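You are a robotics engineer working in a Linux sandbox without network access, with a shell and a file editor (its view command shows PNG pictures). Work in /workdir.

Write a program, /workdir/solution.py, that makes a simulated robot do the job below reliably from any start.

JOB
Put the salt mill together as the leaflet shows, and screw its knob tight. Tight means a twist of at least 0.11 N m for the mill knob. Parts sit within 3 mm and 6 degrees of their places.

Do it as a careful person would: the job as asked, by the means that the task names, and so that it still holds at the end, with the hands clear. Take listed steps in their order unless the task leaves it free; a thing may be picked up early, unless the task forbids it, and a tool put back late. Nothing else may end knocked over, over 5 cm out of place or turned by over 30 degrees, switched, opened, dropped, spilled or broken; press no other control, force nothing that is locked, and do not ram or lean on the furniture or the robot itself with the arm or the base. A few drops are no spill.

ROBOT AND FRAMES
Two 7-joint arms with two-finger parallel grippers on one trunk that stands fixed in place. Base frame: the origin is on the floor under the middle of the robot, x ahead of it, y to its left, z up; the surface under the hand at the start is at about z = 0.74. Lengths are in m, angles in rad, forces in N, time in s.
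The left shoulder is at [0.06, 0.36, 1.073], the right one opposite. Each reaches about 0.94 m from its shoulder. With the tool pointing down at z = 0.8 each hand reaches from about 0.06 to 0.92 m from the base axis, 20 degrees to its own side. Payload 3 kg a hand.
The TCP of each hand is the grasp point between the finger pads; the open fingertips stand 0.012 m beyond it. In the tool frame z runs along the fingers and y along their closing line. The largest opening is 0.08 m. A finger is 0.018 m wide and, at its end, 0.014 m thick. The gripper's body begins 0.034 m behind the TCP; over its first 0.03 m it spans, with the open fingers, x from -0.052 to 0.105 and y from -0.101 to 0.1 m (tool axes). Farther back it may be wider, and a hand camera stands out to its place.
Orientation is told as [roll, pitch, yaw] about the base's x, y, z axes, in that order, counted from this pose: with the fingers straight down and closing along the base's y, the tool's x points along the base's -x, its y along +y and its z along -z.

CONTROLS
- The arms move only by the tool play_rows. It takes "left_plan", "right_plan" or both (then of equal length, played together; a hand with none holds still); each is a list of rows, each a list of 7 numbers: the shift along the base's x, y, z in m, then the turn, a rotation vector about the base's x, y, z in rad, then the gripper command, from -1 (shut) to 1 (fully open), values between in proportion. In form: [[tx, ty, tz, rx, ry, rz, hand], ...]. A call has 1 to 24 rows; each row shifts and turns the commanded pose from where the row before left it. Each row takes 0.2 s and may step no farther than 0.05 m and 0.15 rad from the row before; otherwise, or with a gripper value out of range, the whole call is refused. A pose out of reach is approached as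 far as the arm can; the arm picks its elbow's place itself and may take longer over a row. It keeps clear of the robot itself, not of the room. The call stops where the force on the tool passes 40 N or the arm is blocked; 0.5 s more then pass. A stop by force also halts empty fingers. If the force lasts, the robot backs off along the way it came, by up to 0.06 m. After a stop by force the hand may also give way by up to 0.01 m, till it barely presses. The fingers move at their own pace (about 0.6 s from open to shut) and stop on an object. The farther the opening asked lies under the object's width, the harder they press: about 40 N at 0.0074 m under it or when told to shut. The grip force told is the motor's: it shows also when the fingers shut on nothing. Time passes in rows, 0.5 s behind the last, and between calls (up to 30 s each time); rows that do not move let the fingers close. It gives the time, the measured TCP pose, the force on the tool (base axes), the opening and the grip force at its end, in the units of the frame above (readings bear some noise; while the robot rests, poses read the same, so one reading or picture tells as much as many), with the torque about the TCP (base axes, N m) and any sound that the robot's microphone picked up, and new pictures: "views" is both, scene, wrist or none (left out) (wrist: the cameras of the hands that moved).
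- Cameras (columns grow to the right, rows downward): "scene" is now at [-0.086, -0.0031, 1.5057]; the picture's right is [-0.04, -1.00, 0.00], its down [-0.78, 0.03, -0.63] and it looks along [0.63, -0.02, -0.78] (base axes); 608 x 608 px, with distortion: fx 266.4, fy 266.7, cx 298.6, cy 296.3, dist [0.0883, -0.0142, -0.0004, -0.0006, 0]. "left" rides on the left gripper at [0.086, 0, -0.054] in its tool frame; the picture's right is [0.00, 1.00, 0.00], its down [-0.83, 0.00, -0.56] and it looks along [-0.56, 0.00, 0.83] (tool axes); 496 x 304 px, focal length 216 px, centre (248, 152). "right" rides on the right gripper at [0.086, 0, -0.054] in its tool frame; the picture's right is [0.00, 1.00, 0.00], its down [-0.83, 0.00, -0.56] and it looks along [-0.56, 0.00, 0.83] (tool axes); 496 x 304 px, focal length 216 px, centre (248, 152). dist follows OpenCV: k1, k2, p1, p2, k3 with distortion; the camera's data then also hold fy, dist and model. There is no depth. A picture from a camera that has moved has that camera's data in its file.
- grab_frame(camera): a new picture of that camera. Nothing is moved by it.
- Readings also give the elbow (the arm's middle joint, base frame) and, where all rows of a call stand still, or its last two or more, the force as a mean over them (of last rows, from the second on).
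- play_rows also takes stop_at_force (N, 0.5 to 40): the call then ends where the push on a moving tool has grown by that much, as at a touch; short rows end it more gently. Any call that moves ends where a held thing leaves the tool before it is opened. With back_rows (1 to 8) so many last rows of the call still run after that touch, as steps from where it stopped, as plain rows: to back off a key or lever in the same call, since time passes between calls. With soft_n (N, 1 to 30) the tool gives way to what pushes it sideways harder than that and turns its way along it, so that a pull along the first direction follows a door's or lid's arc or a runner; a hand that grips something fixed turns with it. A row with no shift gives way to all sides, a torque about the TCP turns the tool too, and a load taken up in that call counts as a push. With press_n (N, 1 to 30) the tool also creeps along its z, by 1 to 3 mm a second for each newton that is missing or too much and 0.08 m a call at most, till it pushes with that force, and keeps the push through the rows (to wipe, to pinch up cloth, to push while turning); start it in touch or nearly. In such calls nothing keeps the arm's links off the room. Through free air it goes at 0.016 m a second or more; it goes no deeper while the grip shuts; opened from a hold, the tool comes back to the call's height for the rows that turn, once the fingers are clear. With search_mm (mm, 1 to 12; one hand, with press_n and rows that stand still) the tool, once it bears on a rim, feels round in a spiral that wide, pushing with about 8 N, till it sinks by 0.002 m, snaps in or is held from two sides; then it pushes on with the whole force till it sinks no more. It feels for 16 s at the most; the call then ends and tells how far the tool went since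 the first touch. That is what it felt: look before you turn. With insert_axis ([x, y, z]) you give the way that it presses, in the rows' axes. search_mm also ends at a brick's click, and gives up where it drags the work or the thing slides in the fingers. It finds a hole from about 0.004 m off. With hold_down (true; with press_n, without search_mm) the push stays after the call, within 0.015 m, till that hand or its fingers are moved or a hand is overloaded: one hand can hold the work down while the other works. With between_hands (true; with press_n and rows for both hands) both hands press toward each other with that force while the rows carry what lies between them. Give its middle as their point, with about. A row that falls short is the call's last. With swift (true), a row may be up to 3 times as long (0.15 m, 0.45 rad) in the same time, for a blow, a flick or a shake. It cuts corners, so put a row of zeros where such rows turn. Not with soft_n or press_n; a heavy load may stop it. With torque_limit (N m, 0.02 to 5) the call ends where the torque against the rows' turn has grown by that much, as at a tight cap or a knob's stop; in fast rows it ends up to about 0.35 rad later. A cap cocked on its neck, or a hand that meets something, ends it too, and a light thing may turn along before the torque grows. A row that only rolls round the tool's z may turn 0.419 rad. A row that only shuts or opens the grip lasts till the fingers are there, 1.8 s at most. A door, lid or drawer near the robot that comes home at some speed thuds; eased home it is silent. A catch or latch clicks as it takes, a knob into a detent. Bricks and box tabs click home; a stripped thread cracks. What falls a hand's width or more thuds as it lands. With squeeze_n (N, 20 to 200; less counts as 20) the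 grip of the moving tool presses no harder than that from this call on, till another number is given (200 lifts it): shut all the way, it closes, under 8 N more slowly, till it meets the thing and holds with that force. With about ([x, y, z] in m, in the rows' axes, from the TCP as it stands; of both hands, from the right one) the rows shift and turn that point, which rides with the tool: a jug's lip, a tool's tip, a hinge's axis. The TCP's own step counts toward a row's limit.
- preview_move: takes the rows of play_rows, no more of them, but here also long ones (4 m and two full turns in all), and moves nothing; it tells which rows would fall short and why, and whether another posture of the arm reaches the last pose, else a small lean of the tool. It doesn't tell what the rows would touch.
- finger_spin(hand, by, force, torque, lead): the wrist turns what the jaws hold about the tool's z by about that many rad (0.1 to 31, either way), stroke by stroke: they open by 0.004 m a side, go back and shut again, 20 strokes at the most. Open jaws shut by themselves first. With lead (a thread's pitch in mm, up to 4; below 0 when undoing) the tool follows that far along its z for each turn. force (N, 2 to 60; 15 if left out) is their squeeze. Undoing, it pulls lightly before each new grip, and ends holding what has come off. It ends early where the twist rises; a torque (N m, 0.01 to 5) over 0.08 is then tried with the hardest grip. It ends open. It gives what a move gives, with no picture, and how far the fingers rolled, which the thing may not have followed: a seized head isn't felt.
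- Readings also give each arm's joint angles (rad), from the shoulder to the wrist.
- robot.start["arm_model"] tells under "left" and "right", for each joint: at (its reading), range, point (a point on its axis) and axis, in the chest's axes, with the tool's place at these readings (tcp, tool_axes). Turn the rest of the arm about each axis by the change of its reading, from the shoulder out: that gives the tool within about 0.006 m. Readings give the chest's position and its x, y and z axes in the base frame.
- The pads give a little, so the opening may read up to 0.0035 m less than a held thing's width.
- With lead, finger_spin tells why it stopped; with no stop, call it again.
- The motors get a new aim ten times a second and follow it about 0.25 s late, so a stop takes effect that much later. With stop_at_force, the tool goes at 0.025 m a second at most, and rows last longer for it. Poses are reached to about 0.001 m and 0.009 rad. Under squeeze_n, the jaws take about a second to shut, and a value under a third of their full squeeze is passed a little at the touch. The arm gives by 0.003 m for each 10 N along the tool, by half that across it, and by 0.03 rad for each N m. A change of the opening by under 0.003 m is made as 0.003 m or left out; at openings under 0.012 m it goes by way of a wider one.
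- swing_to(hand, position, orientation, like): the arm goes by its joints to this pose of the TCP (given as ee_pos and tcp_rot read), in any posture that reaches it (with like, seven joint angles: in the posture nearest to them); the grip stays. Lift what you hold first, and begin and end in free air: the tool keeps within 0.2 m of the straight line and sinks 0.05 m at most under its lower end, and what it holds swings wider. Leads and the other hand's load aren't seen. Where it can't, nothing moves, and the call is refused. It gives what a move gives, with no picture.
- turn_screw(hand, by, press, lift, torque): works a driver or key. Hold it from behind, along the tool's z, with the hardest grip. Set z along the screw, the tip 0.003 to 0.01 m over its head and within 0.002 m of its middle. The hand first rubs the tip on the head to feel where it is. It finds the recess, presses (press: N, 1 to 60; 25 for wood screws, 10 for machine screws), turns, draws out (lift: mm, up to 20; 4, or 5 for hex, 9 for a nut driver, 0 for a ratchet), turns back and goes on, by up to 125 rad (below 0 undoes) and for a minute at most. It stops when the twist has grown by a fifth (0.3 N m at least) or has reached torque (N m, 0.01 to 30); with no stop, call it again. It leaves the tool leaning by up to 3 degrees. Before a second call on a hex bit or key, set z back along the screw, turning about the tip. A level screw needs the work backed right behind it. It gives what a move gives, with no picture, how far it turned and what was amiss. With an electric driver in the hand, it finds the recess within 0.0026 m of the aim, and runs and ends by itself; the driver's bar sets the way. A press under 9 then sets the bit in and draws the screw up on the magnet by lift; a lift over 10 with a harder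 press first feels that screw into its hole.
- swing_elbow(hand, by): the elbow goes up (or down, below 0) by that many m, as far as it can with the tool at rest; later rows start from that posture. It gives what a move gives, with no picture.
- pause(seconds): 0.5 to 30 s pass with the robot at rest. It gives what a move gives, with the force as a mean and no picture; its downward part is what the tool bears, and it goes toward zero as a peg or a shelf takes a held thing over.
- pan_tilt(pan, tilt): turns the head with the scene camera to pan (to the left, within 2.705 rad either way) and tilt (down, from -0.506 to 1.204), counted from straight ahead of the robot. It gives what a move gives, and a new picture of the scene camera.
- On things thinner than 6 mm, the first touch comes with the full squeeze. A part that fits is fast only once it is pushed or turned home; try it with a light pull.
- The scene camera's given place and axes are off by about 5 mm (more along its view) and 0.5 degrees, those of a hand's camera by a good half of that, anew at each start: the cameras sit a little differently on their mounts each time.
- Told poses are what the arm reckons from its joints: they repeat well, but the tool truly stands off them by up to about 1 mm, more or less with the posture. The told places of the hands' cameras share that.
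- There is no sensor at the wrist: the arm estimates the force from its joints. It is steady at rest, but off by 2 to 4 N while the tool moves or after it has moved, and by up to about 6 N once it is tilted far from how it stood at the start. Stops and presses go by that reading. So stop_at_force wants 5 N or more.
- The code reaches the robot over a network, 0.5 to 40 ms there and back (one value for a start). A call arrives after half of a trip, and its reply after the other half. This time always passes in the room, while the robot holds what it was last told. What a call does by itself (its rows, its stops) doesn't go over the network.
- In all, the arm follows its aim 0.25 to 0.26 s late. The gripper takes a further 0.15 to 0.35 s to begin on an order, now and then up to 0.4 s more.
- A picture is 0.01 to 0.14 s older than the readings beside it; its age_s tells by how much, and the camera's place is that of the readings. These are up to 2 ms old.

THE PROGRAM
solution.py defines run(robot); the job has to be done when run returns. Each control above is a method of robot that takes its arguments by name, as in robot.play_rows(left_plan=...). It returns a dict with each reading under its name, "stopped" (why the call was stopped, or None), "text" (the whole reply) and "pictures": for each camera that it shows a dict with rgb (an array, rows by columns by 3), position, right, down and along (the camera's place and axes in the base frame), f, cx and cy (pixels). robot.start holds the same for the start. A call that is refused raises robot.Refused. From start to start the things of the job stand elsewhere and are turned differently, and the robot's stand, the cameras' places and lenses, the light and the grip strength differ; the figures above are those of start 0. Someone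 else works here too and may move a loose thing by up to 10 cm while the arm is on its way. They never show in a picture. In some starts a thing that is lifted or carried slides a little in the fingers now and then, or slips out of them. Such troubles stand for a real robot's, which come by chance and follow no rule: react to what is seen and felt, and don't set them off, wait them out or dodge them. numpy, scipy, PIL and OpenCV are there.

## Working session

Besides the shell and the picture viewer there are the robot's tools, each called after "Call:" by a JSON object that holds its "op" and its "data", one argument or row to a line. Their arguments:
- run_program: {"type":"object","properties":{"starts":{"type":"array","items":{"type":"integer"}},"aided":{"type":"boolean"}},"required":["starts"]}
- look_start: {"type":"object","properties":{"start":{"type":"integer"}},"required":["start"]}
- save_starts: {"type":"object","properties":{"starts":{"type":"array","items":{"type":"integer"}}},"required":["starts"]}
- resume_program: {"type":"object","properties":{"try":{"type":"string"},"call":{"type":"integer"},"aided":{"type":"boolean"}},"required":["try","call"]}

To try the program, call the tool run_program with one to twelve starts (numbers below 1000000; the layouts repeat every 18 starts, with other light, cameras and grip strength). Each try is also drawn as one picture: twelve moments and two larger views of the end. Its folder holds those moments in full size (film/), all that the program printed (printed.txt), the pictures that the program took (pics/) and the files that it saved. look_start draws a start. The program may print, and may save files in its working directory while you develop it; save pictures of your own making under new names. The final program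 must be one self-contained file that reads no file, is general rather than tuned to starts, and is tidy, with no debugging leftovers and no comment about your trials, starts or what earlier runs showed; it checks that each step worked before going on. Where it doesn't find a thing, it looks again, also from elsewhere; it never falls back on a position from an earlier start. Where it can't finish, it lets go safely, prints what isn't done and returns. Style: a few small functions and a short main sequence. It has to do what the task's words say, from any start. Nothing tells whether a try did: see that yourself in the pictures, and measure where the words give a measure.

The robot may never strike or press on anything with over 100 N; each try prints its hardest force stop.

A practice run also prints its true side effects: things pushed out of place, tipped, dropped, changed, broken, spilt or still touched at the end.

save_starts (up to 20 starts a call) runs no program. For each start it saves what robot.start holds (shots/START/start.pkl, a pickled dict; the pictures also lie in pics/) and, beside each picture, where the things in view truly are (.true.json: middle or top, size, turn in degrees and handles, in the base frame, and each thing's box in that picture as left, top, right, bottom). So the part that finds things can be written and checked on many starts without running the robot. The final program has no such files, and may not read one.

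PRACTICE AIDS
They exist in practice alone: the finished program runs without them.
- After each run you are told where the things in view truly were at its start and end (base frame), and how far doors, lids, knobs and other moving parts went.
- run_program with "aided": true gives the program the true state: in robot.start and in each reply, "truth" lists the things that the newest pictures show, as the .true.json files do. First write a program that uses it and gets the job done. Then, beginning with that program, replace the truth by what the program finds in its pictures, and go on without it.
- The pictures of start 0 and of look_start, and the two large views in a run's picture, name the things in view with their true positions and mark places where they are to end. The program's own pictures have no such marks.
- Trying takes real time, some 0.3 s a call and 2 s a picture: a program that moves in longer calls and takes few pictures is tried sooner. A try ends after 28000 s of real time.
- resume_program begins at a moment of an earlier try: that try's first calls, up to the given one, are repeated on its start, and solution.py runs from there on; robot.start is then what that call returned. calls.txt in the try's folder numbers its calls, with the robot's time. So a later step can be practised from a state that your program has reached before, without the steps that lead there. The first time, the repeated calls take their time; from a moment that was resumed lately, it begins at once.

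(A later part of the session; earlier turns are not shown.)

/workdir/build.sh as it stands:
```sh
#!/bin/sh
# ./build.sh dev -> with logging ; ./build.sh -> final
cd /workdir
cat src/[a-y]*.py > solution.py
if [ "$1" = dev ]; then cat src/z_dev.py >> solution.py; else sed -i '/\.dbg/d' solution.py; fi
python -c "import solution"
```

```bash
cd /workdir && cat src/e_job.py src/z_dev.py
```

```text
# ---------------------------------------------------------------- looking

# Where the hands look down from, as (x, y towards the arm's own side); the second round only if something is missed.
SURVEY = [(0.6, 0.27), (0.6, 0.0)], [(0.5, 0.42), (0.66, 0.14), (0.5, -0.1)]


def survey(bench):
    """Find the table's edge, the leaflet, the mill and every loose part."""
    bench.built = [name for name in bench.built if name != bench.current]
    views, profiles = [], bench.profiles()
    for spots in SURVEY:
        for arm, (x, y) in itertools.product(bench.arms, spots):
            call_up(bench, arm, Pose(np.array([x, y * arm.sign - 0.09, 1.1]), math.pi + arm.sign * math.pi / 2, 0.6))
            arm.jaws(0.08)
            views.append(arm.look())
        bench.card, bench.front = find_card(views), find_front(views)
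        table = grid((bench.front, 1.0, 0.0025), (-0.68, 0.55, 0.0025))
        found = find_parts(views, profiles, dict.fromkeys(profiles, table))
        bench.places.update({name: sighting.xy for name, sighting in found.items()})
        missing = [name for name in profiles if name not in found] + ["leaflet"] * (bench.card is None)
        if not missing:
            return
    if missing != [bench.current]:
        raise Trouble(f"not seen on the table: {', '.join(missing)}")
    bench.mount(bench.current)             # so it may be on the shaft, which its step goes on to check


def sight(bench, arm, name):
    """Find a part anew, and note where those near it are now. Returns how far it is from where it was believed."""
    view, believed = arm.look(), bench.places[name]
    profiles = {other: profile for other, profile in bench.profiles().items() if other != arm.load}
    found = find_parts([view], profiles, {other: around(bench.places[other], 0.12, 0.002) for other in profiles})
    exact = refine(view, profiles[name], found[name].xy) if name in found else None
    clear = {other: sighting.xy for other, sighting in found.items() if sighting.score > 0.8}
    if exact is None and name not in clear:
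        raise Trouble(f"the {name} isn't where it was")
    bench.places.update(clear | ({} if exact is None else {name: exact}))
    return math.dist(bench.places[name], believed)


# ---------------------------------------------------------------- picking up and putting down

LEANS = LEAN, 0.4, 0.0


def opening(width):
    return min(0.08, width + 0.026)


def down_to(z):
    return [(0, CLEAR, 0), (0, z, 0)]


def approach(bench, name, leans):
    """Bring a hand close over a loose part that is seen to stand still. Returns the stance to grasp it."""
    part, gape = PARTS[name], opening(PARTS[name].width)
    low, hover = TABLE + part.grasp, TABLE + max(part.height, part.grasp + 0.02) + 0.025
    for _ in range(4):
        arm, pose = bench.take(bench.stance(bench.arms, bench.places[name], lean, down_to(low), gape, [name])
                               for lean in leans)
        call_up(bench, arm, pose)
        arm.jaws(gape)
        for z in (CLEAR, hover, hover):
            arm.move(pose._replace(p=at(bench.places[name], z)))
            moved = sight(bench, arm, name)
            grasp = pose._replace(p=at(bench.places[name], low))
            way = bench.follow(arm, [level(grasp, z), grasp], arm.read("joint angles"), gape, [name])
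            if moved > 0.015 or way.gap < 0.002:
                break
            if z == hover and moved < 0.004 and arm.settle(level(grasp, hover)):
                return Stance(arm, grasp)
    raise Trouble(f"the {name} can't be got at")


def lift(stance, name, hold):
    """Go down to a part, grasp it and lift it."""
    arm, grasp = stance
    if not (arm.lower(grasp) and arm.settle(grasp)):
        raise Trouble(f"the fingers meet something on the way down to the {name}")
    arm.jaws(0, squeeze_n=25)
    arm.wait()
    arm.load, arm.hold = name, hold
    if arm.holds():
        arm.rise()
    if not arm.holds():
        raise Trouble(f"the {name} isn't in the jaws")


def pick(bench, name, leans):
    """Lift a part that stands upright. Returns the arm that holds it."""
    stance = approach(bench, name, leans)
    lift(stance, name, Hold(PARTS[name].width, stance.pose.lean, stance.pose.p[2]))
    return stance.arm


def let_go(arm):
    arm.jaws(arm.width + 0.016)
    arm.load = None
    arm.rise()


def put_aside(bench, arm):
    """Set the held part down on a free place in front of the robot."""
    name, (width, lean, low) = arm.load, arm.hold
    _, pose = bench.take(bench.stance([arm], place, lean, down_to(low), opening(width), [name])
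                         for place in bench.free_places(arm))
    travel(bench, arm, pose)
    arm.move(level(pose, low + 0.035))
    arm.lower(level(pose, low - 0.0005))
    if not arm.holds():
        raise Trouble(f"the {name} slipped out")
    let_go(arm)
    bench.places[name] = pose.p[:2]


def fetch(bench, name):
    """Pick a part up at the lean that fitting it takes, by way of a free place if it stands badly for that."""
    arm = pick(bench, name, LEANS)
    if arm.hold.lean != LEAN:
        put_aside(bench, arm)
        arm = pick(bench, name, [LEAN])
    return arm


# ---------------------------------------------------------------- parts that have toppled

FLOOR = TABLE + 0.017          # the TCP stays so high at the leans from BACKWARD to FORWARD
BACKWARD, FORWARD = math.radians(-30), math.radians(50)

Grip = namedtuple("Grip", "point lean headings hold")


def examine(bench, name, expected):
    """Look down on a part from close by. Returns the way its top points."""
    part = PARTS[name]
    hover = TABLE + max(part.height, 2 * part.radius) + 0.035
    for _ in range(4):
        xy = bench.places[name]
        arm, pose = bench.take(bench.stance(bench.arms, xy, lean, down_to(hover), 0.08, [name]) for lean in LEANS)
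        call_up(bench, arm, pose)
        arm.jaws(0.08)
        arm.move(level(pose, hover))
        view, near = arm.look(), around(xy, 0.04, 0.0013)
        bench.places[name], top = find_lie(view, name, xy, near[bench.room(near, name) > 0.003], expected)
        if math.dist(bench.places[name], xy) < 0.012:
            return top if abs(top[2]) < 1 else find_way_up(view, name, bench.places[name])
    raise Trouble(f"the {name} doesn't lie still")


def grips_to_raise(part, xy, top):
    """Grips for a part that lies on its side: two that stand it up, then some that only move it."""
    heading = math.atan2(top[1], top[0])
    point = at(xy, max(FLOOR, TABLE + part.radius)) + 0.006 * flat(heading)
    standing = max(FLOOR, TABLE + part.height / 2 + 0.006)
    grips = [Grip(point, BACKWARD, only(heading), Hold(part.width, FORWARD, standing)),
             Grip(point, FORWARD, only(heading + math.pi), Hold(part.width, BACKWARD, standing))]
    by_flanks = part.width, point[2], only(heading, heading + math.pi)
    by_ends = part.height, max(FLOOR, TABLE + 2 * part.radius - 0.008), only(heading + math.pi / 2, heading - math.pi / 2)
    return grips + [Grip(at(xy, z), lean, headings, Hold(width, lean, z))
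                    for width, z, headings in (by_flanks, by_ends) for lean in LEANS[::-1]]


def grips_to_flip(part, xy):
    """Grips for a part that stands on its top: one that tips it over, then some that only move it."""
    point = at(xy, TABLE + part.grasp)
    if part.height < part.radius:          # a disc doesn't stay on its side, so it is tipped on past that
        tipped = Hold(part.width, math.radians(75), TABLE + 0.043)
    else:
        tipped = Hold(part.width, FORWARD, max(FLOOR, TABLE + part.radius))
    return [Grip(point, BACKWARD, any_side, tipped),
            *(Grip(point, lean, any_side, Hold(part.width, lean, point[2])) for lean in LEANS)]


def carry(bench, name, grips):
    """Carry a part to a free place by the first grip that has room. Returns the rotation that it has made."""
    stances = [bench.stance(bench.arms, point[:2], lean, down_to(point[2]), opening(hold.width), [name], headings)
               for point, lean, headings, hold in grips]
    arm, pose = bench.take(stances)
    grip = next(grip for grip, stance in zip(grips, stances) if stance)
    call_up(bench, arm, pose)
    arm.jaws(opening(grip.hold.width))
    arm.move(level(pose, grip.point[2] + 0.05))
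    lift(Stance(arm, level(pose, grip.point[2])), name, grip.hold)
    put_aside(bench, arm)
    return arm.axes @ tool_axes(pose).T


def set_upright(bench, name):
    """Tip a part over, about a quarter turn at a time, till it is seen to stand the right way up."""
    top = UP
    for _ in range(7):
        top = examine(bench, name, top)
        if top[2] == 1:
            return
        part, xy = PARTS[name], bench.places[name]
        top = carry(bench, name, grips_to_flip(part, xy) if top[2] == -1 else grips_to_raise(part, xy, top)) @ top
    raise Trouble(f"the {name} can't be stood up")


# ---------------------------------------------------------------- the steps of the job

STEEP = math.radians(68)       # leaning so, the hand gets all the way down beside the shaft
LEVEL = math.radians(82)
BACK = 0.125                   # from so far back the hand's camera sees the whole mill


def make_room(bench):
    """Bring the foot to where both hands can work round it."""
    if bench.workroom(bench.places["foot"][None], "foot") < 0.10:
        put_aside(bench, pick(bench, "foot", LEANS[::-1]))


def come_to_mill(bench, arms, lean, way, gape, headings=any_side):
    """Bring a hand to where it sees the mill and has room for a way there. Returns its stance over the shaft."""
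    way, skip = [(-BACK, CLEAR, 0), *way], ["foot"] + [arm.load for arm in bench.arms]
    for _ in range(3):
        arm, pose = bench.take([bench.stance(arms, bench.places["foot"], lean, way, gape, skip, headings)])
        call_up(bench, arm, pose)
        if sight(bench, arm, "foot") < 0.015:
            return Stance(arm, pose._replace(p=at(bench.places["foot"], CLEAR)))
    raise Trouble("the mill doesn't stand still")


def aim(bench, arm, pose):
    """Look at the held part and at the shaft's tip from both sides.
    Returns the pose that sets the part's underside on the middle of the tip."""
    over, tips, offsets = level(pose, TIP + 0.018 + PARTS[arm.load].grasp), [], []
    for shift in ((-0.045, 0.06), (-0.045, -0.06), (-0.07, -0.04), (-0.07, 0.04)):
        if not arm.move(shifted(over, *shift)) or not arm.holds():
            raise Trouble(f"the {arm.load} slipped out or met something")
        view = arm.look()
        tips += [tip for tip in [find_tip(view, bench.places["foot"])] if tip is not None]
        offsets += [offset for offset, share in [find_held(view, arm.load, arm.pose)] if share > 0.25]
        pairs = [pair for pair in itertools.combinations(tips, 2) if math.dist(*pair) < 0.002]
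        if pairs and offsets:
            bench.places["foot"] = np.mean(pairs[0], axis=0)
            return pose._replace(p=at(bench.places["foot"], TIP) - offsets[-1])
    raise Trouble(f"the shaft's tip or the {arm.load} in the jaws isn't made out")


def thread(bench, arm, pose, depth):
    """Lower the held part over the shaft till its underside is depth below the tip, or as far as the hand can go."""
    for nudge in (0.0, 0.0, 0.0012, -0.0012):
        on_tip = shifted(aim(bench, arm, pose), nudge)
        low = max(LOWEST, on_tip.p[2] - depth)
        arm.move(level(on_tip, on_tip.p[2] + 0.018))
        arm.settle(level(on_tip, on_tip.p[2] + 0.006))
        arm.lower(level(on_tip, max(LOWEST, low - 0.002)))
        if arm.pose.p[2] < low + min(0.01, depth / 2) or not arm.holds():
            return
        arm.move(level(on_tip, on_tip.p[2] + 0.018), step=0.02)
    raise Trouble(f"the {arm.load} doesn't go on the shaft")


def eye_height(name):
    return TABLE + PARTS[name].seat + PARTS[name].height + 0.085


def put_on(bench, name):
    """Put one part on the shaft."""
    bench.current = name
    part, arm = PARTS[name], fetch(bench, name)
    low = max(LOWEST, TABLE + part.seat + part.grasp)
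    way = [(-BACK, eye_height(name), 0), (0, TIP + part.grasp, 0), (0, low, 0)]
    thread(bench, arm, come_to_mill(bench, [arm], LEAN, way, opening(part.width)).pose, TIP - TABLE - part.seat)
    let_go(arm)
    bench.mount(name)


def check_seat(bench, name):
    """See that a part has gone down the shaft to its seat."""
    arm, pose = bench.latest
    if bench.failed and bench.failed[-1] is bench.latest:
        arm, pose = come_to_mill(bench, bench.arms, LEAN, [(-BACK, eye_height(name), 0)], 0.08)
    pose = shifted(pose._replace(p=at(bench.places["foot"], CLEAR)), -BACK)
    arm.move(pose, level(pose, eye_height(name)))
    over = find_seat(arm.look(), name, bench.places["foot"])
    if over is None or abs(over) > 0.009:
        raise Trouble(f"the {name} isn't seen on its seat")


def centre_cone(bench):
    """Feel that the cone is down on the square, turning it till it is, and leave it in the middle of its play."""
    over, on = TABLE + 0.048, TABLE + 0.037
    arm, pose = come_to_mill(bench, bench.arms, STEEP, [(0, CLEAR, 0), (0, on, 0), (0, on, 0.3)], 0.04)

    def beside(z, turn=0.0):
        return shifted(Pose(at(pose.p, z), pose.heading + turn, STEEP), -0.003)

    arm.jaws(0.04)
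    arm.move(beside(CLEAR), beside(over + 0.03))
    for _ in range(8):
        arm.settle(beside(over))
        arm.jaws(0.013, squeeze_n=20)
        if arm.width < 0.015:
            break
        arm.move(beside(over, 0.3), turn=0.05)
        arm.jaws(0.035)
    else:
        raise Trouble("the cone doesn't go down on its square")
    arm.jaws(0.035)
    arm.settle(beside(on))
    arm.jaws(0, squeeze_n=20)
    if not (arm.move(beside(on, 0.3), turn=0.05) and arm.settle(beside(on, 0.13)) and 0.016 < arm.width < 0.028):
        raise Trouble("the cone isn't felt on the shaft")
    let_go(arm)


def steady(bench):
    """Hold the mill by its housing and press it on the table. Returns the arm that does."""
    z = TABLE + 0.06
    arm, pose = come_to_mill(bench, bench.arms, LEVEL, [(-0.09, z, 0), (0, z, 0)], 0.08, own_side)
    grip = shifted(level(pose, z), -0.002)
    arm.jaws(0.08)
    if not (arm.move(shifted(grip, -0.09), shifted(grip, -0.04)) and arm.lower(grip)):
        raise Trouble("the fingers meet something on the way to the housing")
    arm.jaws(0, squeeze_n=40)
    arm.wait()
    if abs(arm.width - PARTS["housing"].width) > 0.004:
        raise Trouble("the housing isn't in the jaws")
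    arm.play([[0.0] * 6 + [arm.grip]] * 10, press_n=15, insert_axis=[0, 0, -1], hold_down=True)
    return arm


def locate_knob(bench, arm, pose):
    """The middle of the knob's underside, from two looks that agree."""
    near, lines = at(bench.places["foot"], TABLE + PARTS["knob"].seat - THREAD / 2), []
    for turn in (0.8, -0.8, -0.3, 0.3):
        arm.move(Pose(near + 0.05 * UP, pose.heading + turn, 0.0))
        view = arm.look()
        lines += [(view.position, point) for point in [find_knob(view, near)] if point is not None]
        for point, miss in map(crossing, itertools.combinations(lines, 2)):
            if miss < 0.001 and math.dist(point, near) < 0.01:
                return point
    raise Trouble("the knob isn't seen on the shaft")


def screw_knob(bench):
    """With the mill held by one hand, spin the knob down with the other, well past the twist asked for."""
    arm = bench.other(steady(bench))
    way = [(0, CLEAR, 0), (0, TIP, -1.0), (0, TIP, 1.0)]
    _, pose = bench.take([bench.stance([arm], bench.places["foot"], 0.0, way, 0.05, ["foot"])])
    travel(bench, arm, pose)
    arm.jaws(0.05)
    grip = pose._replace(p=locate_knob(bench, arm, pose) + 0.016 * UP)
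    if not (arm.settle(level(grip, grip.p[2] + 0.025)) and arm.lower(grip) and arm.settle(grip)):
        raise Trouble("the fingers meet something on the way down to the knob")
    if not any("twist" in arm.spin(by=31, force=15, torque=0.2, lead=1) for _ in range(8)):
        raise Trouble("the knob doesn't get tight")
    arm.jaws(0, squeeze_n=30)
    arm.move(arm.pose._replace(heading=arm.pose.heading - 0.3), turn=0.05)
    arm.jaws(0.05)
    arm.move(level(arm.pose, TIP + 0.04))
    if locate_knob(bench, arm, pose)[2] > TABLE + PARTS["knob"].seat - THREAD / 2:
        raise Trouble("the knob isn't all the way down")


def fit_part(bench, name):
    """Put a part on, unless it is there already, and make sure of it."""
    if name not in bench.built:
        put_on(bench, name)
    {"cone": centre_cone, "knob": screw_knob}.get(name, partial(check_seat, name=name))(bench)
    bench.current = None


# ---------------------------------------------------------------- the job

def withdraw(bench):
    """Free both hands, the upper one first: let go of the mill, go home, and put down what is carried."""
    for arm in sorted(bench.arms, key=lambda arm: arm.pose.lean):
        if arm.pose.lean > STEEP + 0.1 and arm.pose.p[2] < TIP:
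            arm.move(level(arm.pose, arm.pose.p[2] + 0.005))
            arm.jaws(0.08)
            arm.move(shifted(arm.pose, -0.09))
        elif not arm.holds():
            arm.load = None
            arm.jaws(max(arm.width + 0.016, 0.045))
        go_home(bench, arm)
    for arm in bench.arms:
        if arm.load:
            put_aside(bench, arm)


def persist(robot, bench, step):
    """Do a step; after trouble free the hands, look over the table and try it afresh. Returns the last trouble."""
    for attempt in range(6):
        try:
            if attempt:
                withdraw(bench)
            if attempt and step not in (survey, withdraw):
                survey(bench)
            return step(bench)
        except (Trouble, robot.Refused) as trouble:
            reason = trouble
            bench.failed += [bench.latest] * (bench.latest is not None)
    return reason


def run(robot):
    bench = Bench(robot)
    steps = {"find the parts": survey, "make room round the foot": make_room}
    steps |= {f"fit the {name}": partial(fit_part, name=name) for name in PARTS if name != "foot"}
    for index, step in enumerate(steps.values()):
        if reason := persist(robot, bench, step):
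            print(f"Stopped, as {reason}. Not done: {'; '.join(list(steps)[index:])}.")
            break
    if reason := persist(robot, bench, withdraw):
        print(f"The hands aren't clear, as {reason}.")


# ---- development only
import pickle, builtins, time, traceback
NAMES={'mill foot':'foot','grinding cone':'cone','grinding ring':'ring','mill spring':'spring','mill housing':'housing','clear barrel':'barrel','barrel plate':'plate','mill head':'head','mill knob':'knob','salt mill leaflet':'card'}
TRUTH={}; LOG=[]; STACK=[]; CLOCK=[0]
def note(*a,loud=False):
    t=f'{CLOCK[0]:.0f}s '+' '.join(map(str,a)).replace('np.float64',''); open('notes.txt','a').write(t+'\n')
    if loud: builtins.print(t[:230])
class Spy:
    def __init__(s,r): s.r=r; s.start=r.start; s.Refused=r.Refused; s.arm={}
    def __getattr__(s,k):
        def call(**kw):
            o=getattr(s.r,k)(**kw); CLOCK[0]=o.get('clock',CLOCK[0]); seen=[]
            for x in o.get('truth') or []:
                if x['name'] in NAMES: TRUTH[NAMES[x['name']]]=x; seen.append(NAMES[x['name']])
            ex=[l for l in o['text'].split('\n') if 'out of reach' in l or not l.startswith(('left','right','chest','head p','clock','stops so'))]
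            if k=='grab_frame':
                a=s.arm[kw['camera']]
                LOG.append(dict(tag=STACK[-1][0] if STACK else '',name=a.load or next((x[1] for x in STACK[::-1] if x[1]),''),side=a.side,pic=o['pictures'][a.side],truth=dict(TRUTH),seen=seen,tcp=a.pose.p,axes=a.axes,width=a.width,heading=a.pose.heading,lean=a.pose.lean,clock=CLOCK[0],mounts=a.mounts))
            elif k=='swing_to': note('SWING',kw['hand'],np.round(kw['position'],2),np.round(o[kw['hand']+'_joint angles'],2),np.round(kw['like'],2),ex,loud=True)
            elif ex: note('   ',k,[e[:190] for e in ex],loud=any(w in ' '.join(ex) for w in ('thud','left the','crack','blocked','short','limit')) and k!='finger_spin')
            return o
        return call
def _fmt(v):
    if isinstance(v,Pose): return f'({v.p.round(4)} h{math.degrees(v.heading):.0f} l{math.degrees(v.lean):.0f})'
    if isinstance(v,Arm): return f'{v.side} {_fmt(v.pose)} w{v.width:.4f}'
    if isinstance(v,np.ndarray): return str(v.round(4)).replace('\n','')
    if isinstance(v,dict): return '{'+', '.join(f'{k}:{_fmt(x)}' for k,x in v.items())+'}'
    if isinstance(v,tuple): return '('+', '.join(map(_fmt,v))+')'
    if isinstance(v,(float,np.floating)): return f'{v:.4f}'
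    return str(v)
def _wrap(name):
    f=globals()[name]
    def g(*a,**k):
        n=k.get('name') or next((x for x in a if isinstance(x,str)),''); arm=next((x for x in a if isinstance(x,Arm)),None)
        push=not name.startswith(('find','refine'))
        if push: STACK.append((name,n))
        try:
            r=f(*a,**k); t=TRUTH.get(n or (arm and arm.load) or 'foot')
            if name!='find_parts' or len(a[0])>1: note(' '*len(STACK),f'[{len(LOG)-1}]',name,n,'->',_fmt(r),_fmt(arm) if arm else '',f"| {t['centre'][:2]} z{t['foot_top_z'][0]} t{t['tilt']} y{t['yaw']}" if t else '')
            if name=='centre_cone' and 'cone' in TRUTH: note('cone off square',(TRUTH['cone']['yaw']-TRUTH['foot']['yaw']+45)%90-45,'z',TRUTH['cone']['foot_top_z'][0],loud=True)
            if name=='find_held' and np.linalg.norm(r[0]+PARTS[n].grasp*UP)>0.002: note(f'[{len(LOG)-1}] SLID?',n,_fmt(r),loud=True)
            if name=='sight' and r>0.012: note('MOVED',n,round(r,3),loud=True)
            return r
        except Exception as e:
            if not getattr(e,'told',0): e.told=1; note(f'[{len(LOG)-1}] TROUBLE in',[s for s in STACK],repr(e),loud=True)
            raise
        finally:
            if push: STACK.pop()
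    globals()[name]=g
for _n in 'survey sight approach pick put_aside come_to_mill aim thread put_on check_seat centre_cone steady carry set_upright examine find_lie locate_knob find_knob screw_knob withdraw find_parts find_tip find_held find_seat find_card find_front'.split(): _wrap(_n)
_run=run; _Bench=Bench
def Bench(robot):
    b=_Bench(robot); robot.arm.update({a.side:a for a in b.arms}); return b
def run(robot):
    try: _run(Spy(robot))
    except Exception: builtins.print(traceback.format_exc())
    finally: pickle.dump(LOG,open('log.pkl','wb')); builtins.print('end',len(LOG),'pictures',{n:t['foot_top_z'][0] for n,t in TRUTH.items() if n in('cone','spring')})
```

```bash
cd /workdir && ./build.sh dev && cat off.py t_inv.py t_lie.py body_flip.py vlog.py && ls runs | tail -12
```

```text
import pickle,glob,types
exec(''.join(open(f).read() for f in sorted(glob.glob('/workdir/src/[a-y]*.py'))))
def bench(s=0):
    r=types.SimpleNamespace(start=pickle.load(open(f'/workdir/shots/{s}/start.pkl','rb')))
    b=Bench(r); b.front=0.24; return b
from vis import *
import sys
ims=[];lab=[]
for r in sys.argv[1:]:
  for i,l in enumerate(run(r)):
    if l['tag'] in('examine',):
        n=l['name']; v=view(l); c=at(l['tcp'],TABLE+PARTS[n].height/2)
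        ims.append(crop(v,l['pic']['rgb'],v.project(c),70,1.35,[],1.3)); lab.append(f"{i} {n}")
tile('/tmp/a.png',ims,7,lab)
from vis import *
import sys,time
for l in entries(runs=[r for r in RUNS if r[:3] in sys.argv[1:]]):
    if l['tag'].startswith(('lying','inv','odd','exam')) and l['tcp'][2]<.9:
        n=l['name']; t=l['truth'][n]; c=np.array(t['centre'][:2])
        if math.dist(c,l['tcp'][:2])>.04: continue
        v=view(l); t0=time.time()
        try: xy,ax=find_lie(v,n,c+[.005,.004],around(c,.03,.0013),0*UP)
        except Trouble: print('none'); continue
        R=v.dbg; ly=max(R[2:],key=lambda r:r[1]); opp=max([r for r in R[2:] if r[2]@ly[2]<-.5],key=lambda r:r[1]); sq=max([r for r in R[2:] if abs(r[2]@ly[2])<.6],key=lambda r:r[1])
        print(l['id'],n,l['tag'],t['tilt'],t['yaw'],'->',round(1e3*math.dist(xy,c),1),'dir',round(math.degrees(math.atan2(ax[1],ax[0]))) if abs(ax[2])<.5 else ax[2],'up %.2f inv %.2f lying %.2f opp %.2f across %.2f'%(R[0][1],R[1][1],ly[1],opp[1],sq[1]),round(time.time()-t0,1))
def find_way_up(view,n,xy):
    if n not in LOG[-1]['seen']: print('no truth'); return GUESS[0]
    return UP if TRUTH[n]['tilt']<90 else -UP
GUESS=[UP]
def _run(robot):
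    b=Bench(robot); survey(b); make_room(b)
    def invert(n):
        top=UP
        for k in range(6):
            GUESS[0]=UP*np.sign(top[2])
            top=examine(b,n,top); t=TRUTH[n]; print(n,'seen',top.round(2),'true',t['centre'],t['tilt'],t['yaw'])
            if top[2]==-1: break
            part,xy=PARTS[n],b.places[n]
            top=carry(b,n,grips_to_flip(part,xy) if top[2]==1 else grips_to_raise(part,xy,-top))@top
        arm=b.latest.arm; STACK.append(('inverted',n)); p=arm.pose
        arm.move(p._replace(p=at(b.places[n],p.p[2]-0.015))); arm.look(); arm.move(level(shifted(arm.pose,-.06),p.p[2])); arm.look(); STACK.pop()
    for n in ORDER:
        try: invert(n)
        except (Trouble,robot.Refused) as e: print(n,e); withdraw(b)
    try: survey(b)
    except Trouble as e: print(e)
ORDER=('ring','housing','barrel','plate','head','knob')
import pickle,sys,cv2,numpy as np
L=pickle.load(open(sys.argv[1],'rb')); out=sys.argv[2]; cols=int(sys.argv[3]); sc=float(sys.argv[4]); idx=[int(a) for a in sys.argv[5:]]
ims=[]
for i in idx:
    l=L[i]; im=np.ascontiguousarray(l['pic']['rgb'][::-1,::-1,::-1]) if l['side']!='scene' else np.ascontiguousarray(l['pic']['rgb'][...,::-1])
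    im=cv2.resize(im,None,fx=sc,fy=sc,interpolation=cv2.INTER_CUBIC)
    cv2.putText(im,f"{i} {l['tag']}",(3,14),0,0.5,(0,255,255),1); ims.append(im)
H=max(i.shape[0] for i in ims);W=max(i.shape[1] for i in ims)
ims=[cv2.copyMakeBorder(i,0,H-i.shape[0],0,W-i.shape[1],0) for i in ims]
while len(ims)%cols: ims.append(np.zeros_like(ims[0]))
cv2.imwrite(out,np.vstack([np.hstack(ims[i:i+cols]) for i in range(0,len(ims),cols)]))
028_start17
029_start15
030_start15
031_start14
031_start17
032_start100
032_start101
032_start102
033_start3
033_start9
034_start2
034_start9
```

Call:
{"op": "run_program", "data": {
  "starts": [110,111,112],
  "aided": true
}}

```text
start 110: the program ran to its end; ended at 1639 s after 978 calls; force stops 1, the hardest at 40 N; side effects: none; picture: runs/035_start110/film.png
truly, at the start (base frame, m): mill foot middle [0.662, -0.186, 0.821], turned -41.0 degrees; grinding cone middle [0.598, -0.061, 0.749], turned 8.0 degrees; grinding ring middle [0.46, -0.157, 0.75], turned 132.0 degrees; mill spring middle [0.698, -0.032, 0.749], turned 143.0 degrees; mill housing middle [0.717, -0.344, 0.765], turned 54.0 degrees; clear barrel middle [0.723, 0.098, 0.77], turned -86.0 degrees; barrel plate middle [0.578, -0.444, 0.747], turned 17.0 degrees; mill head middle [0.618, 0.113, 0.753], turned 86.0 degrees; mill knob middle [0.575, -0.271, 0.749], turned 125.0 degrees; salt mill leaflet middle [0.88, -0.01, 0.873], turned -95.0 degrees
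truly, at the end (base frame, m): mill foot middle [0.458, -0.003, 0.821], turned -13.0 degrees; grinding cone middle [0.457, -0.003, 0.763], turned -12.0 degrees; grinding ring middle [0.458, -0.003, 0.764], turned 131.0 degrees; mill housing middle [0.458, -0.003, 0.779], turned 61.0 degrees; clear barrel middle [0.458, -0.003, 0.827], turned -91.0 degrees; barrel plate middle [0.458, -0.003, 0.858], turned 29.0 degrees; mill head middle [0.458, -0.003, 0.879], turned -155.0 degrees; mill knob middle [0.458, -0.003, 0.901], turned 59.0 degrees; pourer block middle [0.555, 0.78, 0.751], turned -90.0 degrees
and): the held thing left the tool; the commanded pose is now the measured one']
544s [55] TROUBLE in [('put_on', 'head'), ('pick', 'head')] Trouble("the head isn't in the jaws")
611s [63] SLID? head ([ 0.0006  0.0024 -0.0163], 0.5547)
613s [64] SLID? head ([ 0.0007  0.0028 -0.0146], 0.5577)
873s     play_rows ['left hand out of reach, approached as far as the arm can: row 14 (row 14: joint 2, 7 at its end (1 is at the shoulder); short by 0.001 m and 0.122 rad)']
875s     play_rows ['left hand out of reach, approached as far as the arm can: row 1 (row 1: joint 2, 7 at its end (1 is at the shoulder); short by 0.001 m and 0.122 rad)']
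877s     play_rows ['left hand out of reach, approached as far as the arm can: row 1 (row 1: joint 2, 7 at its end (1 is at the shoulder); short by 0.001 m and 0.122 rad)']
878s [76] TROUBLE in [('screw_knob', '')] Trouble("the knob isn't all the way down")
888s SWING left [0.33 0.62 1.1 ] [-0.54 -0.57 -0.2   2.54 -0.12  1.17  0.04] [-0.55 -0.57 -0.2   2.54 -0.12  1.17  0.03] []
952s SWING left [0.33 0.62 1.1 ] [-0.54 -0.58 -0.2   2.54 -0.12  1.16  0.04] [-0.55 -0.57 -0.2   2.54 -0.12  1.17  0.03] []
1034s [92] TROUBLE in [('screw_knob', '')] Trouble("the knob isn't all the way down")
1101s SWING left [0.33 0.62 1.1 ] [-0.54 -0.58 -0.2   2.54 -0.12  1.16  0.04] [-0.55 -0.57 -0.2   2.54 -0.12  1.17  0.03] []
1169s     play_rows ['stopped in row 4 (left hand): the held thing left the tool; the commanded pose is now the measured one']
1180s [107] TROUBLE in [('screw_knob', '')] Trouble("the knob isn't all the way down")
1252s SWING left [0.33 0.62 1.1 ] [-0.53 -0.57 -0.21  2.54 -0.12  1.17  0.04] [-0.55 -0.57 -0.2   2.54 -0.12  1.17  0.03] []
1337s [122] TROUBLE in [('screw_knob', '')] Trouble("the knob isn't all the way down")
1407s SWING left [0.33 0.62 1.1 ] [-0.54 -0.57 -0.2   2.54 -0.12  1.17  0.04] [-0.55 -0.57 -0.2   2.54 -0.12  1.17  0.03] []
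1491s     play_rows ['stopped in row 1 (left hand): the held thing left the tool; the commanded pose is now the measured one']
1505s [138] TROUBLE in [('screw_knob', '')] Trouble("the knob isn't all the way down")
1573s SWING left [0.33 0.62 1.1 ] [-0.54 -0.57 -0.2   2.54 -0.12  1.16  0.04] [-0.55 -0.57 -0.2   2.54 -0.12  1.17  0.03] []
1623s [152] TROUBLE in [('screw_knob', '')] Trouble('the fingers meet something on the way down to the knob')
Stopped, as the fingers meet something on the way down to the knob. Not done: fit the knob.
end 153 pictures {'cone': 0.754, 'spring': 0.773}

start 111: the program ran to its end; ended at 704 s after 433 calls; force stops 0; side effects: none; picture: runs/035_start111/film.png
truly, at the start (base frame, m): mill foot middle [0.617, -0.142, 0.821], turned 7.0 degrees; grinding cone middle [0.593, 0.157, 0.749], turned 98.0 degrees; grinding ring middle [0.695, -0.056, 0.75], turned -69.0 degrees; mill spring middle [0.749, -0.149, 0.749], turned -148.0 degrees; mill housing middle [0.442, -0.038, 0.765], turned -135.0 degrees; clear barrel middle [0.618, 0.071, 0.77], turned 111.0 degrees; barrel plate middle [0.676, -0.388, 0.747], turned -57.0 degrees; mill head middle [0.578, 0.311, 0.753], turned -31.0 degrees; mill knob middle [0.563, -0.037, 0.749], turned 42.0 degrees; salt mill leaflet middle [0.918, -0.132, 0.873], turned -87.0 degrees
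truly, at the end (base frame, m): mill foot middle [0.441, 0.122, 0.821], turned 3.0 degrees; grinding cone middle [0.441, 0.121, 0.763], turned 92.0 degrees; grinding ring middle [0.441, 0.121, 0.764], turned -27.0 degrees; mill housing middle [0.442, 0.122, 0.779], turned -134.0 degrees; clear barrel middle [0.442, 0.122, 0.827], turned 109.0 degrees; barrel plate middle [0.442, 0.122, 0.858], turned -47.0 degrees; mill head middle [0.442, 0.122, 0.879], turned -24.0 degrees; mill knob middle [0.441, 0.122, 0.901], turned 15.0 degrees
131s cone off square -2.0 z 0.754
end 58 pictures {'cone': 0.754, 'spring': 0.773}

start 112: the program ran to its end; ended at 1469 s after 867 calls; force stops 0; side effects: none; picture: runs/035_start112/film.png
truly, at the start (base frame, m): mill foot middle [0.73, 0.169, 0.821], turned -18.0 degrees; grinding cone middle [0.652, -0.09, 0.749], turned 136.0 degrees; grinding ring middle [0.496, -0.202, 0.75], turned -136.0 degrees; mill spring middle [0.758, 0.009, 0.749], turned 93.0 degrees; mill housing middle [0.601, -0.284, 0.765], turned 147.0 degrees; clear barrel middle [0.614, -0.186, 0.77], turned -76.0 degrees; barrel plate middle [0.773, -0.423, 0.747], turned -46.0 degrees; mill head middle [0.466, 0.035, 0.753], turned -95.0 degrees; mill knob middle [0.687, -0.296, 0.749], turned -120.0 degrees
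truly, at the end (base frame, m): mill foot middle [0.361, -0.092, 0.821], turned -49.0 degrees; grinding ring middle [0.361, -0.092, 0.764], turned -178.0 degrees; mill housing middle [0.361, -0.092, 0.779], turned 173.0 degrees; clear barrel middle [0.361, -0.092, 0.827], turned -75.0 degrees; barrel plate middle [0.361, -0.092, 0.858], turned 40.0 degrees; mill head middle [0.361, -0.092, 0.879], turned -105.0 degrees; mill knob middle [0.361, -0.092, 0.901], turned -154.0 degrees
144s cone off square -3.0 z 0.754
695s [57] TROUBLE in [('screw_knob', '')] Trouble("the knob isn't all the way down")
761s SWING left [0.33 0.62 1.1 ] [-0.54 -0.57 -0.2   2.54 -0.12  1.17  0.04] [-0.54 -0.57 -0.2   2.54 -0.12  1.17  0.04] []
847s [72] TROUBLE in [('screw_knob', '')] Trouble("the knob isn't all the way down")
913s SWING left [0.33 0.62 1.1 ] [-0.53 -0.57 -0.21  2.54 -0.12  1.16  0.04] [-0.54 -0.57 -0.2   2.54 -0.12  1.17  0.04] []
1000s [88] TROUBLE in [('screw_knob', '')] Trouble("the knob isn't all the way down")
1066s SWING left [0.33 0.62 1.1 ] [-0.53 -0.58 -0.21  2.54 -0.12  1.16  0.04] [-0.54 -0.57 -0.2   2.54 -0.12  1.17  0.04] []
1089s SWING right [ 0.33 -0.62  1.1 ] [-0.63 -0.56 -0.12  2.54 -0.07  1.17 -0.01] [-0.64 -0.56 -0.11  2.54 -0.07  1.16 -0.01] []
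1162s [105] TROUBLE in [('screw_knob', '')] Trouble("the knob isn't all the way down")
1229s SWING left [0.33 0.62 1.1 ] [-0.53 -0.57 -0.21  2.54 -0.12  1.17  0.04] [-0.54 -0.57 -0.2   2.54 -0.12  1.17  0.04] []
1321s [122] TROUBLE in [('screw_knob', '')] Trouble("the knob isn't all the way down")
1388s SWING left [0.33 0.62 1.1 ] [-0.53 -0.57 -0.21  2.54 -0.12  1.17  0.04] [-0.54 -0.57 -0.2   2.54 -0.12  1.17  0.04] []
1449s [136] TROUBLE in [('screw_knob', '')] Trouble('the fingers meet something on the way down to the knob')
Stopped, as the fingers meet something on the way down to the knob. Not done: fit the knob.
end 137 pictures {'cone': 0.754, 'spring': 0.773}
```

```bash
cd /workdir; for r in 110 111 112; do echo == $r; grep -E "knob|spin" runs/035_start$r/notes.txt | cut -c1-250 | tail -n +6 | head -40; done
```

```text
== 110
641s      [67] sight knob -> 0.0008 right ([ 0.5753 -0.2714  0.8018] h145 l45) w0.0519 | [0.575, -0.271] z0.74 t0 y125.0
643s     [67] approach knob -> (right ([ 0.5744 -0.2712  0.8021] h144 l45) w0.0519, ([ 0.5744 -0.2716  0.757 ] h145 l45))  | [0.575, -0.271] z0.74 t0 y125.0
653s    [67] pick knob -> right ([ 0.5743 -0.2717  0.9848] h145 l45) w0.0238  | [0.575, -0.272] z0.967 t0 y121.0
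659s     [69] find_held knob -> ([ 0.0007 -0.0005 -0.017 ], 0.5297)  | [0.463, -0.075] z0.92 t0 y122.0
661s     [70] find_held knob -> ([ 0.0005 -0.0008 -0.017 ], 0.4955)  | [0.528, 0.026] z0.921 t0 y123.0
669s   [70] put_on knob -> None  | [0.459, -0.001] z0.898 t0 y123.0
692s    [72] find_knob  -> [4.619e-01 1.000e-04 8.950e-01]  | [0.46, -0.001] z0.74 t0 y-13.0
696s    [73] find_knob  -> [ 0.4605 -0.0034  0.895 ]  | [0.46, -0.001] z0.74 t0 y-13.0
696s    [73] locate_knob  -> [ 4.596e-01 -8.000e-04  8.980e-01] left ([ 0.4598 -0.0027  0.9447] h107 l-0) w0.0493 | [0.46, -0.001] z0.74 t0 y-13.0
775s     finger_spin ['fingers rolled: 19.897', 'strokes: 7']
839s     finger_spin ['fingers rolled: 15.708', 'strokes: 6']
865s     finger_spin ['fingers rolled: 2.601', 'strokes: 3', 'stopped: the twist at the wrist rose to the torque asked for']
874s    [74] find_knob  -> [ 0.4587 -0.0018  0.895 ]  | [0.46, -0.001] z0.74 t0 y-13.0
876s    [75] find_knob  -> [0.4614 0.0032 0.895 ]  | [0.46, -0.001] z0.74 t0 y-13.0
878s    [76] find_knob  -> [ 0.4588 -0.0023  0.895 ]  | [0.46, -0.001] z0.74 t0 y-13.0
878s    [76] locate_knob  -> [ 0.4584 -0.0027  0.8959] left ([ 0.4564 -0.0019  0.9446] h242 l-0) w0.0504 | [0.46, -0.001] z0.74 t0 y-13.0
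878s [76] TROUBLE in [('screw_knob', '')] Trouble("the knob isn't all the way down")
992s    [88] find_knob  -> [ 0.4626 -0.0032  0.895 ]  | [0.458, -0.002] z0.74 t0 y-13.0
996s    [89] find_knob  -> [ 4.59e-01 -3.00e-04  8.95e-01]  | [0.459, -0.002] z0.74 t0 y-13.0
1000s    [90] find_knob  -> [ 0.4594 -0.0057  0.895 ]  | [0.458, -0.002] z0.74 t0 y-13.0
1000s    [90] locate_knob  -> [ 0.4585 -0.0023  0.8993] left ([ 0.46   -0.0011  0.9451] h106 l-0) w0.0499 | [0.458, -0.002] z0.74 t0 y-13.0
1020s     finger_spin ['fingers rolled: 0.314', 'strokes: 2', 'stopped: the twist at the wrist rose to the torque asked for']
1030s    [91] find_knob  -> [ 0.4625 -0.0028  0.895 ]  | [0.458, -0.002] z0.74 t0 y-13.0
1034s    [92] find_knob  -> [ 0.4577 -0.0058  0.895 ]  | [0.458, -0.002] z0.74 t0 y-13.0
1034s    [92] locate_knob  -> [ 0.4586 -0.0021  0.8994] left ([ 0.4593 -0.0028  0.9454] h77 l0) w0.0506 | [0.458, -0.002] z0.74 t0 y-13.0
1034s [92] TROUBLE in [('screw_knob', '')] Trouble("the knob isn't all the way down")
1141s    [104] find_knob  -> [ 0.4614 -0.0045  0.895 ]  | [0.458, -0.002] z0.74 t0 y-13.0
1145s    [105] find_knob  -> [ 0.4554 -0.0051  0.895 ]  | [0.458, -0.002] z0.74 t0 y-13.0
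1145s    [105] locate_knob  -> [ 0.4583 -0.0019  0.8997] left ([ 0.4592 -0.0022  0.9452] h47 l0) w0.0499 | [0.458, -0.002] z0.74 t0 y-13.0
1166s     finger_spin ['fingers rolled: 0.035', 'strokes: 2', 'stopped: the twist at the wrist rose to the torque asked for']
1175s    [106] find_knob  -> [ 0.4616 -0.0043  0.895 ]  | [0.458, -0.002] z0.74 t0 y-13.0
1180s    [107] find_knob  -> [ 0.4557 -0.0048  0.895 ]  | [0.458, -0.002] z0.74 t0 y-13.0
1180s    [107] locate_knob  -> [ 0.4585 -0.0017  0.8996] left ([ 0.4591 -0.0014  0.9451] h47 l0) w0.0504 | [0.458, -0.002] z0.74 t0 y-13.0
1180s [107] TROUBLE in [('screw_knob', '')] Trouble("the knob isn't all the way down")
1294s    [119] find_knob  -> [ 0.4592 -0.0057  0.895 ]  | [0.458, -0.002] z0.74 t0 y-13.0
1298s    [120] find_knob  -> [ 0.4538 -0.0036  0.895 ]  | [0.458, -0.002] z0.74 t0 y-13.0
1298s    [120] locate_knob  -> [ 0.4579 -0.0021  0.8995] left ([ 0.4586 -0.002   0.9447] h17 l-0) w0.0499 | [0.458, -0.002] z0.74 t0 y-13.0
1323s     finger_spin ['fingers rolled: 0.297', 'strokes: 2', 'stopped: the twist at the wrist rose to the torque asked for']
1332s    [121] find_knob  -> [ 0.4595 -0.0058  0.895 ]  | [0.458, -0.002] z0.74 t0 y-13.0
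1337s    [122] find_knob  -> [ 0.4541 -0.0031  0.895 ]  | [0.458, -0.002] z0.74 t0 y-13.0
== 111
463s     [51] find_held knob -> ([-0.0007  0.0003 -0.017 ], 0.5456)  | [0.438, 0.046] z0.921 t0 y46.0
465s     [52] find_held knob -> ([-0.0005  0.0005 -0.017 ], 0.5186)  | [0.512, 0.141] z0.92 t0 y46.0
473s   [52] put_on knob -> None  | [0.441, 0.122] z0.898 t0 y46.0
495s    [54] find_knob  -> [0.442 0.123 0.895]  | [0.441, 0.122] z0.74 t0 y3.0
499s    [55] find_knob  -> [0.4422 0.1204 0.895 ]  | [0.441, 0.122] z0.74 t0 y3.0
499s    [55] locate_knob  -> [0.4408 0.1218 0.8971] left ([0.438  0.1221 0.9454] h132 l0) w0.0502 | [0.441, 0.122] z0.74 t0 y3.0
576s     finger_spin ['fingers rolled: 19.373', 'strokes: 7']
640s     finger_spin ['fingers rolled: 15.708', 'strokes: 6']
674s     finger_spin ['fingers rolled: 3.211', 'strokes: 4', 'stopped: the twist at the wrist rose to the torque asked for']
684s    [56] find_knob  -> [0.4387 0.1201 0.895 ]  | [0.441, 0.122] z0.74 t0 y3.0
688s    [57] find_knob  -> [0.4393 0.1233 0.895 ]  | [0.441, 0.122] z0.74 t0 y3.0
688s    [57] locate_knob  -> [0.4406 0.1217 0.8923] left ([0.4401 0.122  0.9437] h132 l0) w0.0497 | [0.441, 0.122] z0.74 t0 y3.0
688s   [57] screw_knob  -> None  | [0.441, 0.122] z0.74 t0 y3.0
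== 112
463s     [51] find_held knob -> ([ 0.0009  0.0001 -0.017 ], 0.4539)  | [0.386, -0.161] z0.921 t0 y-84.0
465s     [52] find_held knob -> ([ 0.0009  0.0004 -0.017 ], 0.5272)  | [0.423, -0.047] z0.92 t0 y-85.0
473s   [52] put_on knob -> None  | [0.361, -0.09] z0.898 t0 y-84.0
501s    [54] find_knob  -> [ 0.3627 -0.0877  0.895 ]  | [0.361, -0.09] z0.74 t0 y-41.0
506s    [55] find_knob  -> [ 0.3635 -0.0914  0.895 ]  | [0.361, -0.09] z0.74 t0 y-41.0
506s    [55] locate_knob  -> [ 0.3613 -0.0893  0.8979] right ([ 0.3606 -0.0894  0.945 ] h131 l-0) w0.0497 | [0.361, -0.09] z0.74 t0 y-41.0
580s     finger_spin ['fingers rolled: 17.453', 'strokes: 7']
644s     finger_spin ['fingers rolled: 15.708', 'strokes: 6']
682s     finger_spin ['fingers rolled: 5.236', 'strokes: 4', 'stopped: the twist at the wrist rose to the torque asked for']
690s    [56] find_knob  -> [ 0.3636 -0.0872  0.895 ]  | [0.361, -0.09] z0.74 t0 y-42.0
695s    [57] find_knob  -> [ 0.3639 -0.0928  0.895 ]  | [0.361, -0.09] z0.74 t0 y-42.0
695s    [57] locate_knob  -> [ 0.361  -0.0897  0.8995] right ([ 0.3608 -0.0892  0.9451] h131 l-0) w0.0496 | [0.361, -0.09] z0.74 t0 y-42.0
695s [57] TROUBLE in [('screw_knob', '')] Trouble("the knob isn't all the way down")
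807s    [69] find_knob  -> [ 0.3615 -0.0858  0.895 ]  | [0.361, -0.09] z0.74 t0 y-41.0
811s    [70] find_knob  -> [ 0.3643 -0.0906  0.895 ]  | [0.361, -0.09] z0.74 t0 y-41.0
811s    [70] locate_knob  -> [ 0.3604 -0.0894  0.8995] right ([ 0.3596 -0.0905  0.945 ] h161 l-0) w0.0497 | [0.361, -0.09] z0.74 t0 y-41.0
834s     finger_spin ['fingers rolled: 0.035', 'strokes: 2', 'stopped: the twist at the wrist rose to the torque asked for']
843s    [71] find_knob  -> [ 0.3613 -0.0862  0.895 ]  | [0.361, -0.09] z0.74 t0 y-42.0
847s    [72] find_knob  -> [ 0.3643 -0.0908  0.895 ]  | [0.361, -0.09] z0.74 t0 y-42.0
847s    [72] locate_knob  -> [ 0.3604 -0.0896  0.8994] right ([ 0.3602 -0.0896  0.9448] h161 l-0) w0.0498 | [0.361, -0.09] z0.74 t0 y-42.0
847s [72] TROUBLE in [('screw_knob', '')] Trouble("the knob isn't all the way down")
958s    [84] find_knob  -> [ 0.36   -0.0865  0.895 ]  | [0.36, -0.09] z0.74 t0 y-41.0
963s    [85] find_knob  -> [ 0.3642 -0.0893  0.895 ]  | [0.36, -0.09] z0.74 t0 y-41.0
963s    [85] locate_knob  -> [ 0.3608 -0.09    0.899 ] right ([ 0.3606 -0.091   0.9445] h191 l-0) w0.0488 | [0.36, -0.09] z0.74 t0 y-41.0
984s     finger_spin ['fingers rolled: 0.035', 'strokes: 2', 'stopped: the twist at the wrist rose to the torque asked for']
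993s    [86] find_knob  -> None  | [0.361, -0.09] z0.74 t0 y-42.0
998s    [87] find_knob  -> [ 0.3643 -0.0896  0.895 ]  | [0.361, -0.09] z0.74 t0 y-42.0
1000s    [88] find_knob  -> [ 0.3637 -0.0878  0.895 ]  | [0.361, -0.09] z0.74 t0 y-42.0
1000s    [88] locate_knob  -> [ 0.3606 -0.0904  0.8995] right ([ 0.3604 -0.0912  0.9448] h220 l-0) w0.0496 | [0.361, -0.09] z0.74 t0 y-42.0
1000s [88] TROUBLE in [('screw_knob', '')] Trouble("the knob isn't all the way down")
1115s    [100] find_knob  -> [ 0.3615 -0.0918  0.895 ]  | [0.361, -0.09] z0.74 t0 y-42.0
1120s    [101] find_knob  -> [ 0.3631 -0.0875  0.895 ]  | [0.361, -0.09] z0.74 t0 y-42.0
1122s    [102] find_knob  -> [ 0.3614 -0.0866  0.895 ]  | [0.361, -0.09] z0.74 t0 y-42.0
1122s    [102] locate_knob  -> [ 0.3602 -0.09    0.8992] right ([ 0.3606 -0.0921  0.9451] h249 l-0) w0.0516 | [0.361, -0.09] z0.74 t0 y-42.0
1146s     finger_spin ['fingers rolled: 0.785', 'strokes: 2', 'stopped: the twist at the wrist rose to the torque asked for']
1155s    [103] find_knob  -> [ 0.3618 -0.0924  0.895 ]  | [0.361, -0.091] z0.74 t0 y-43.0
1159s    [104] find_knob  -> [ 0.3639 -0.0881  0.895 ]  | [0.361, -0.091] z0.74 t0 y-43.0
1162s    [105] find_knob  -> [ 0.362  -0.0874  0.895 ]  | [0.361, -0.091] z0.74 t0 y-43.0
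1162s    [105] locate_knob  -> [ 0.3608 -0.0909  0.8996] right ([ 0.3606 -0.0911  0.945 ] h250 l-0) w0.0496 | [0.361, -0.091] z0.74 t0 y-43.0
1162s [105] TROUBLE in [('screw_knob', '')] Trouble("the knob isn't all the way down")
```

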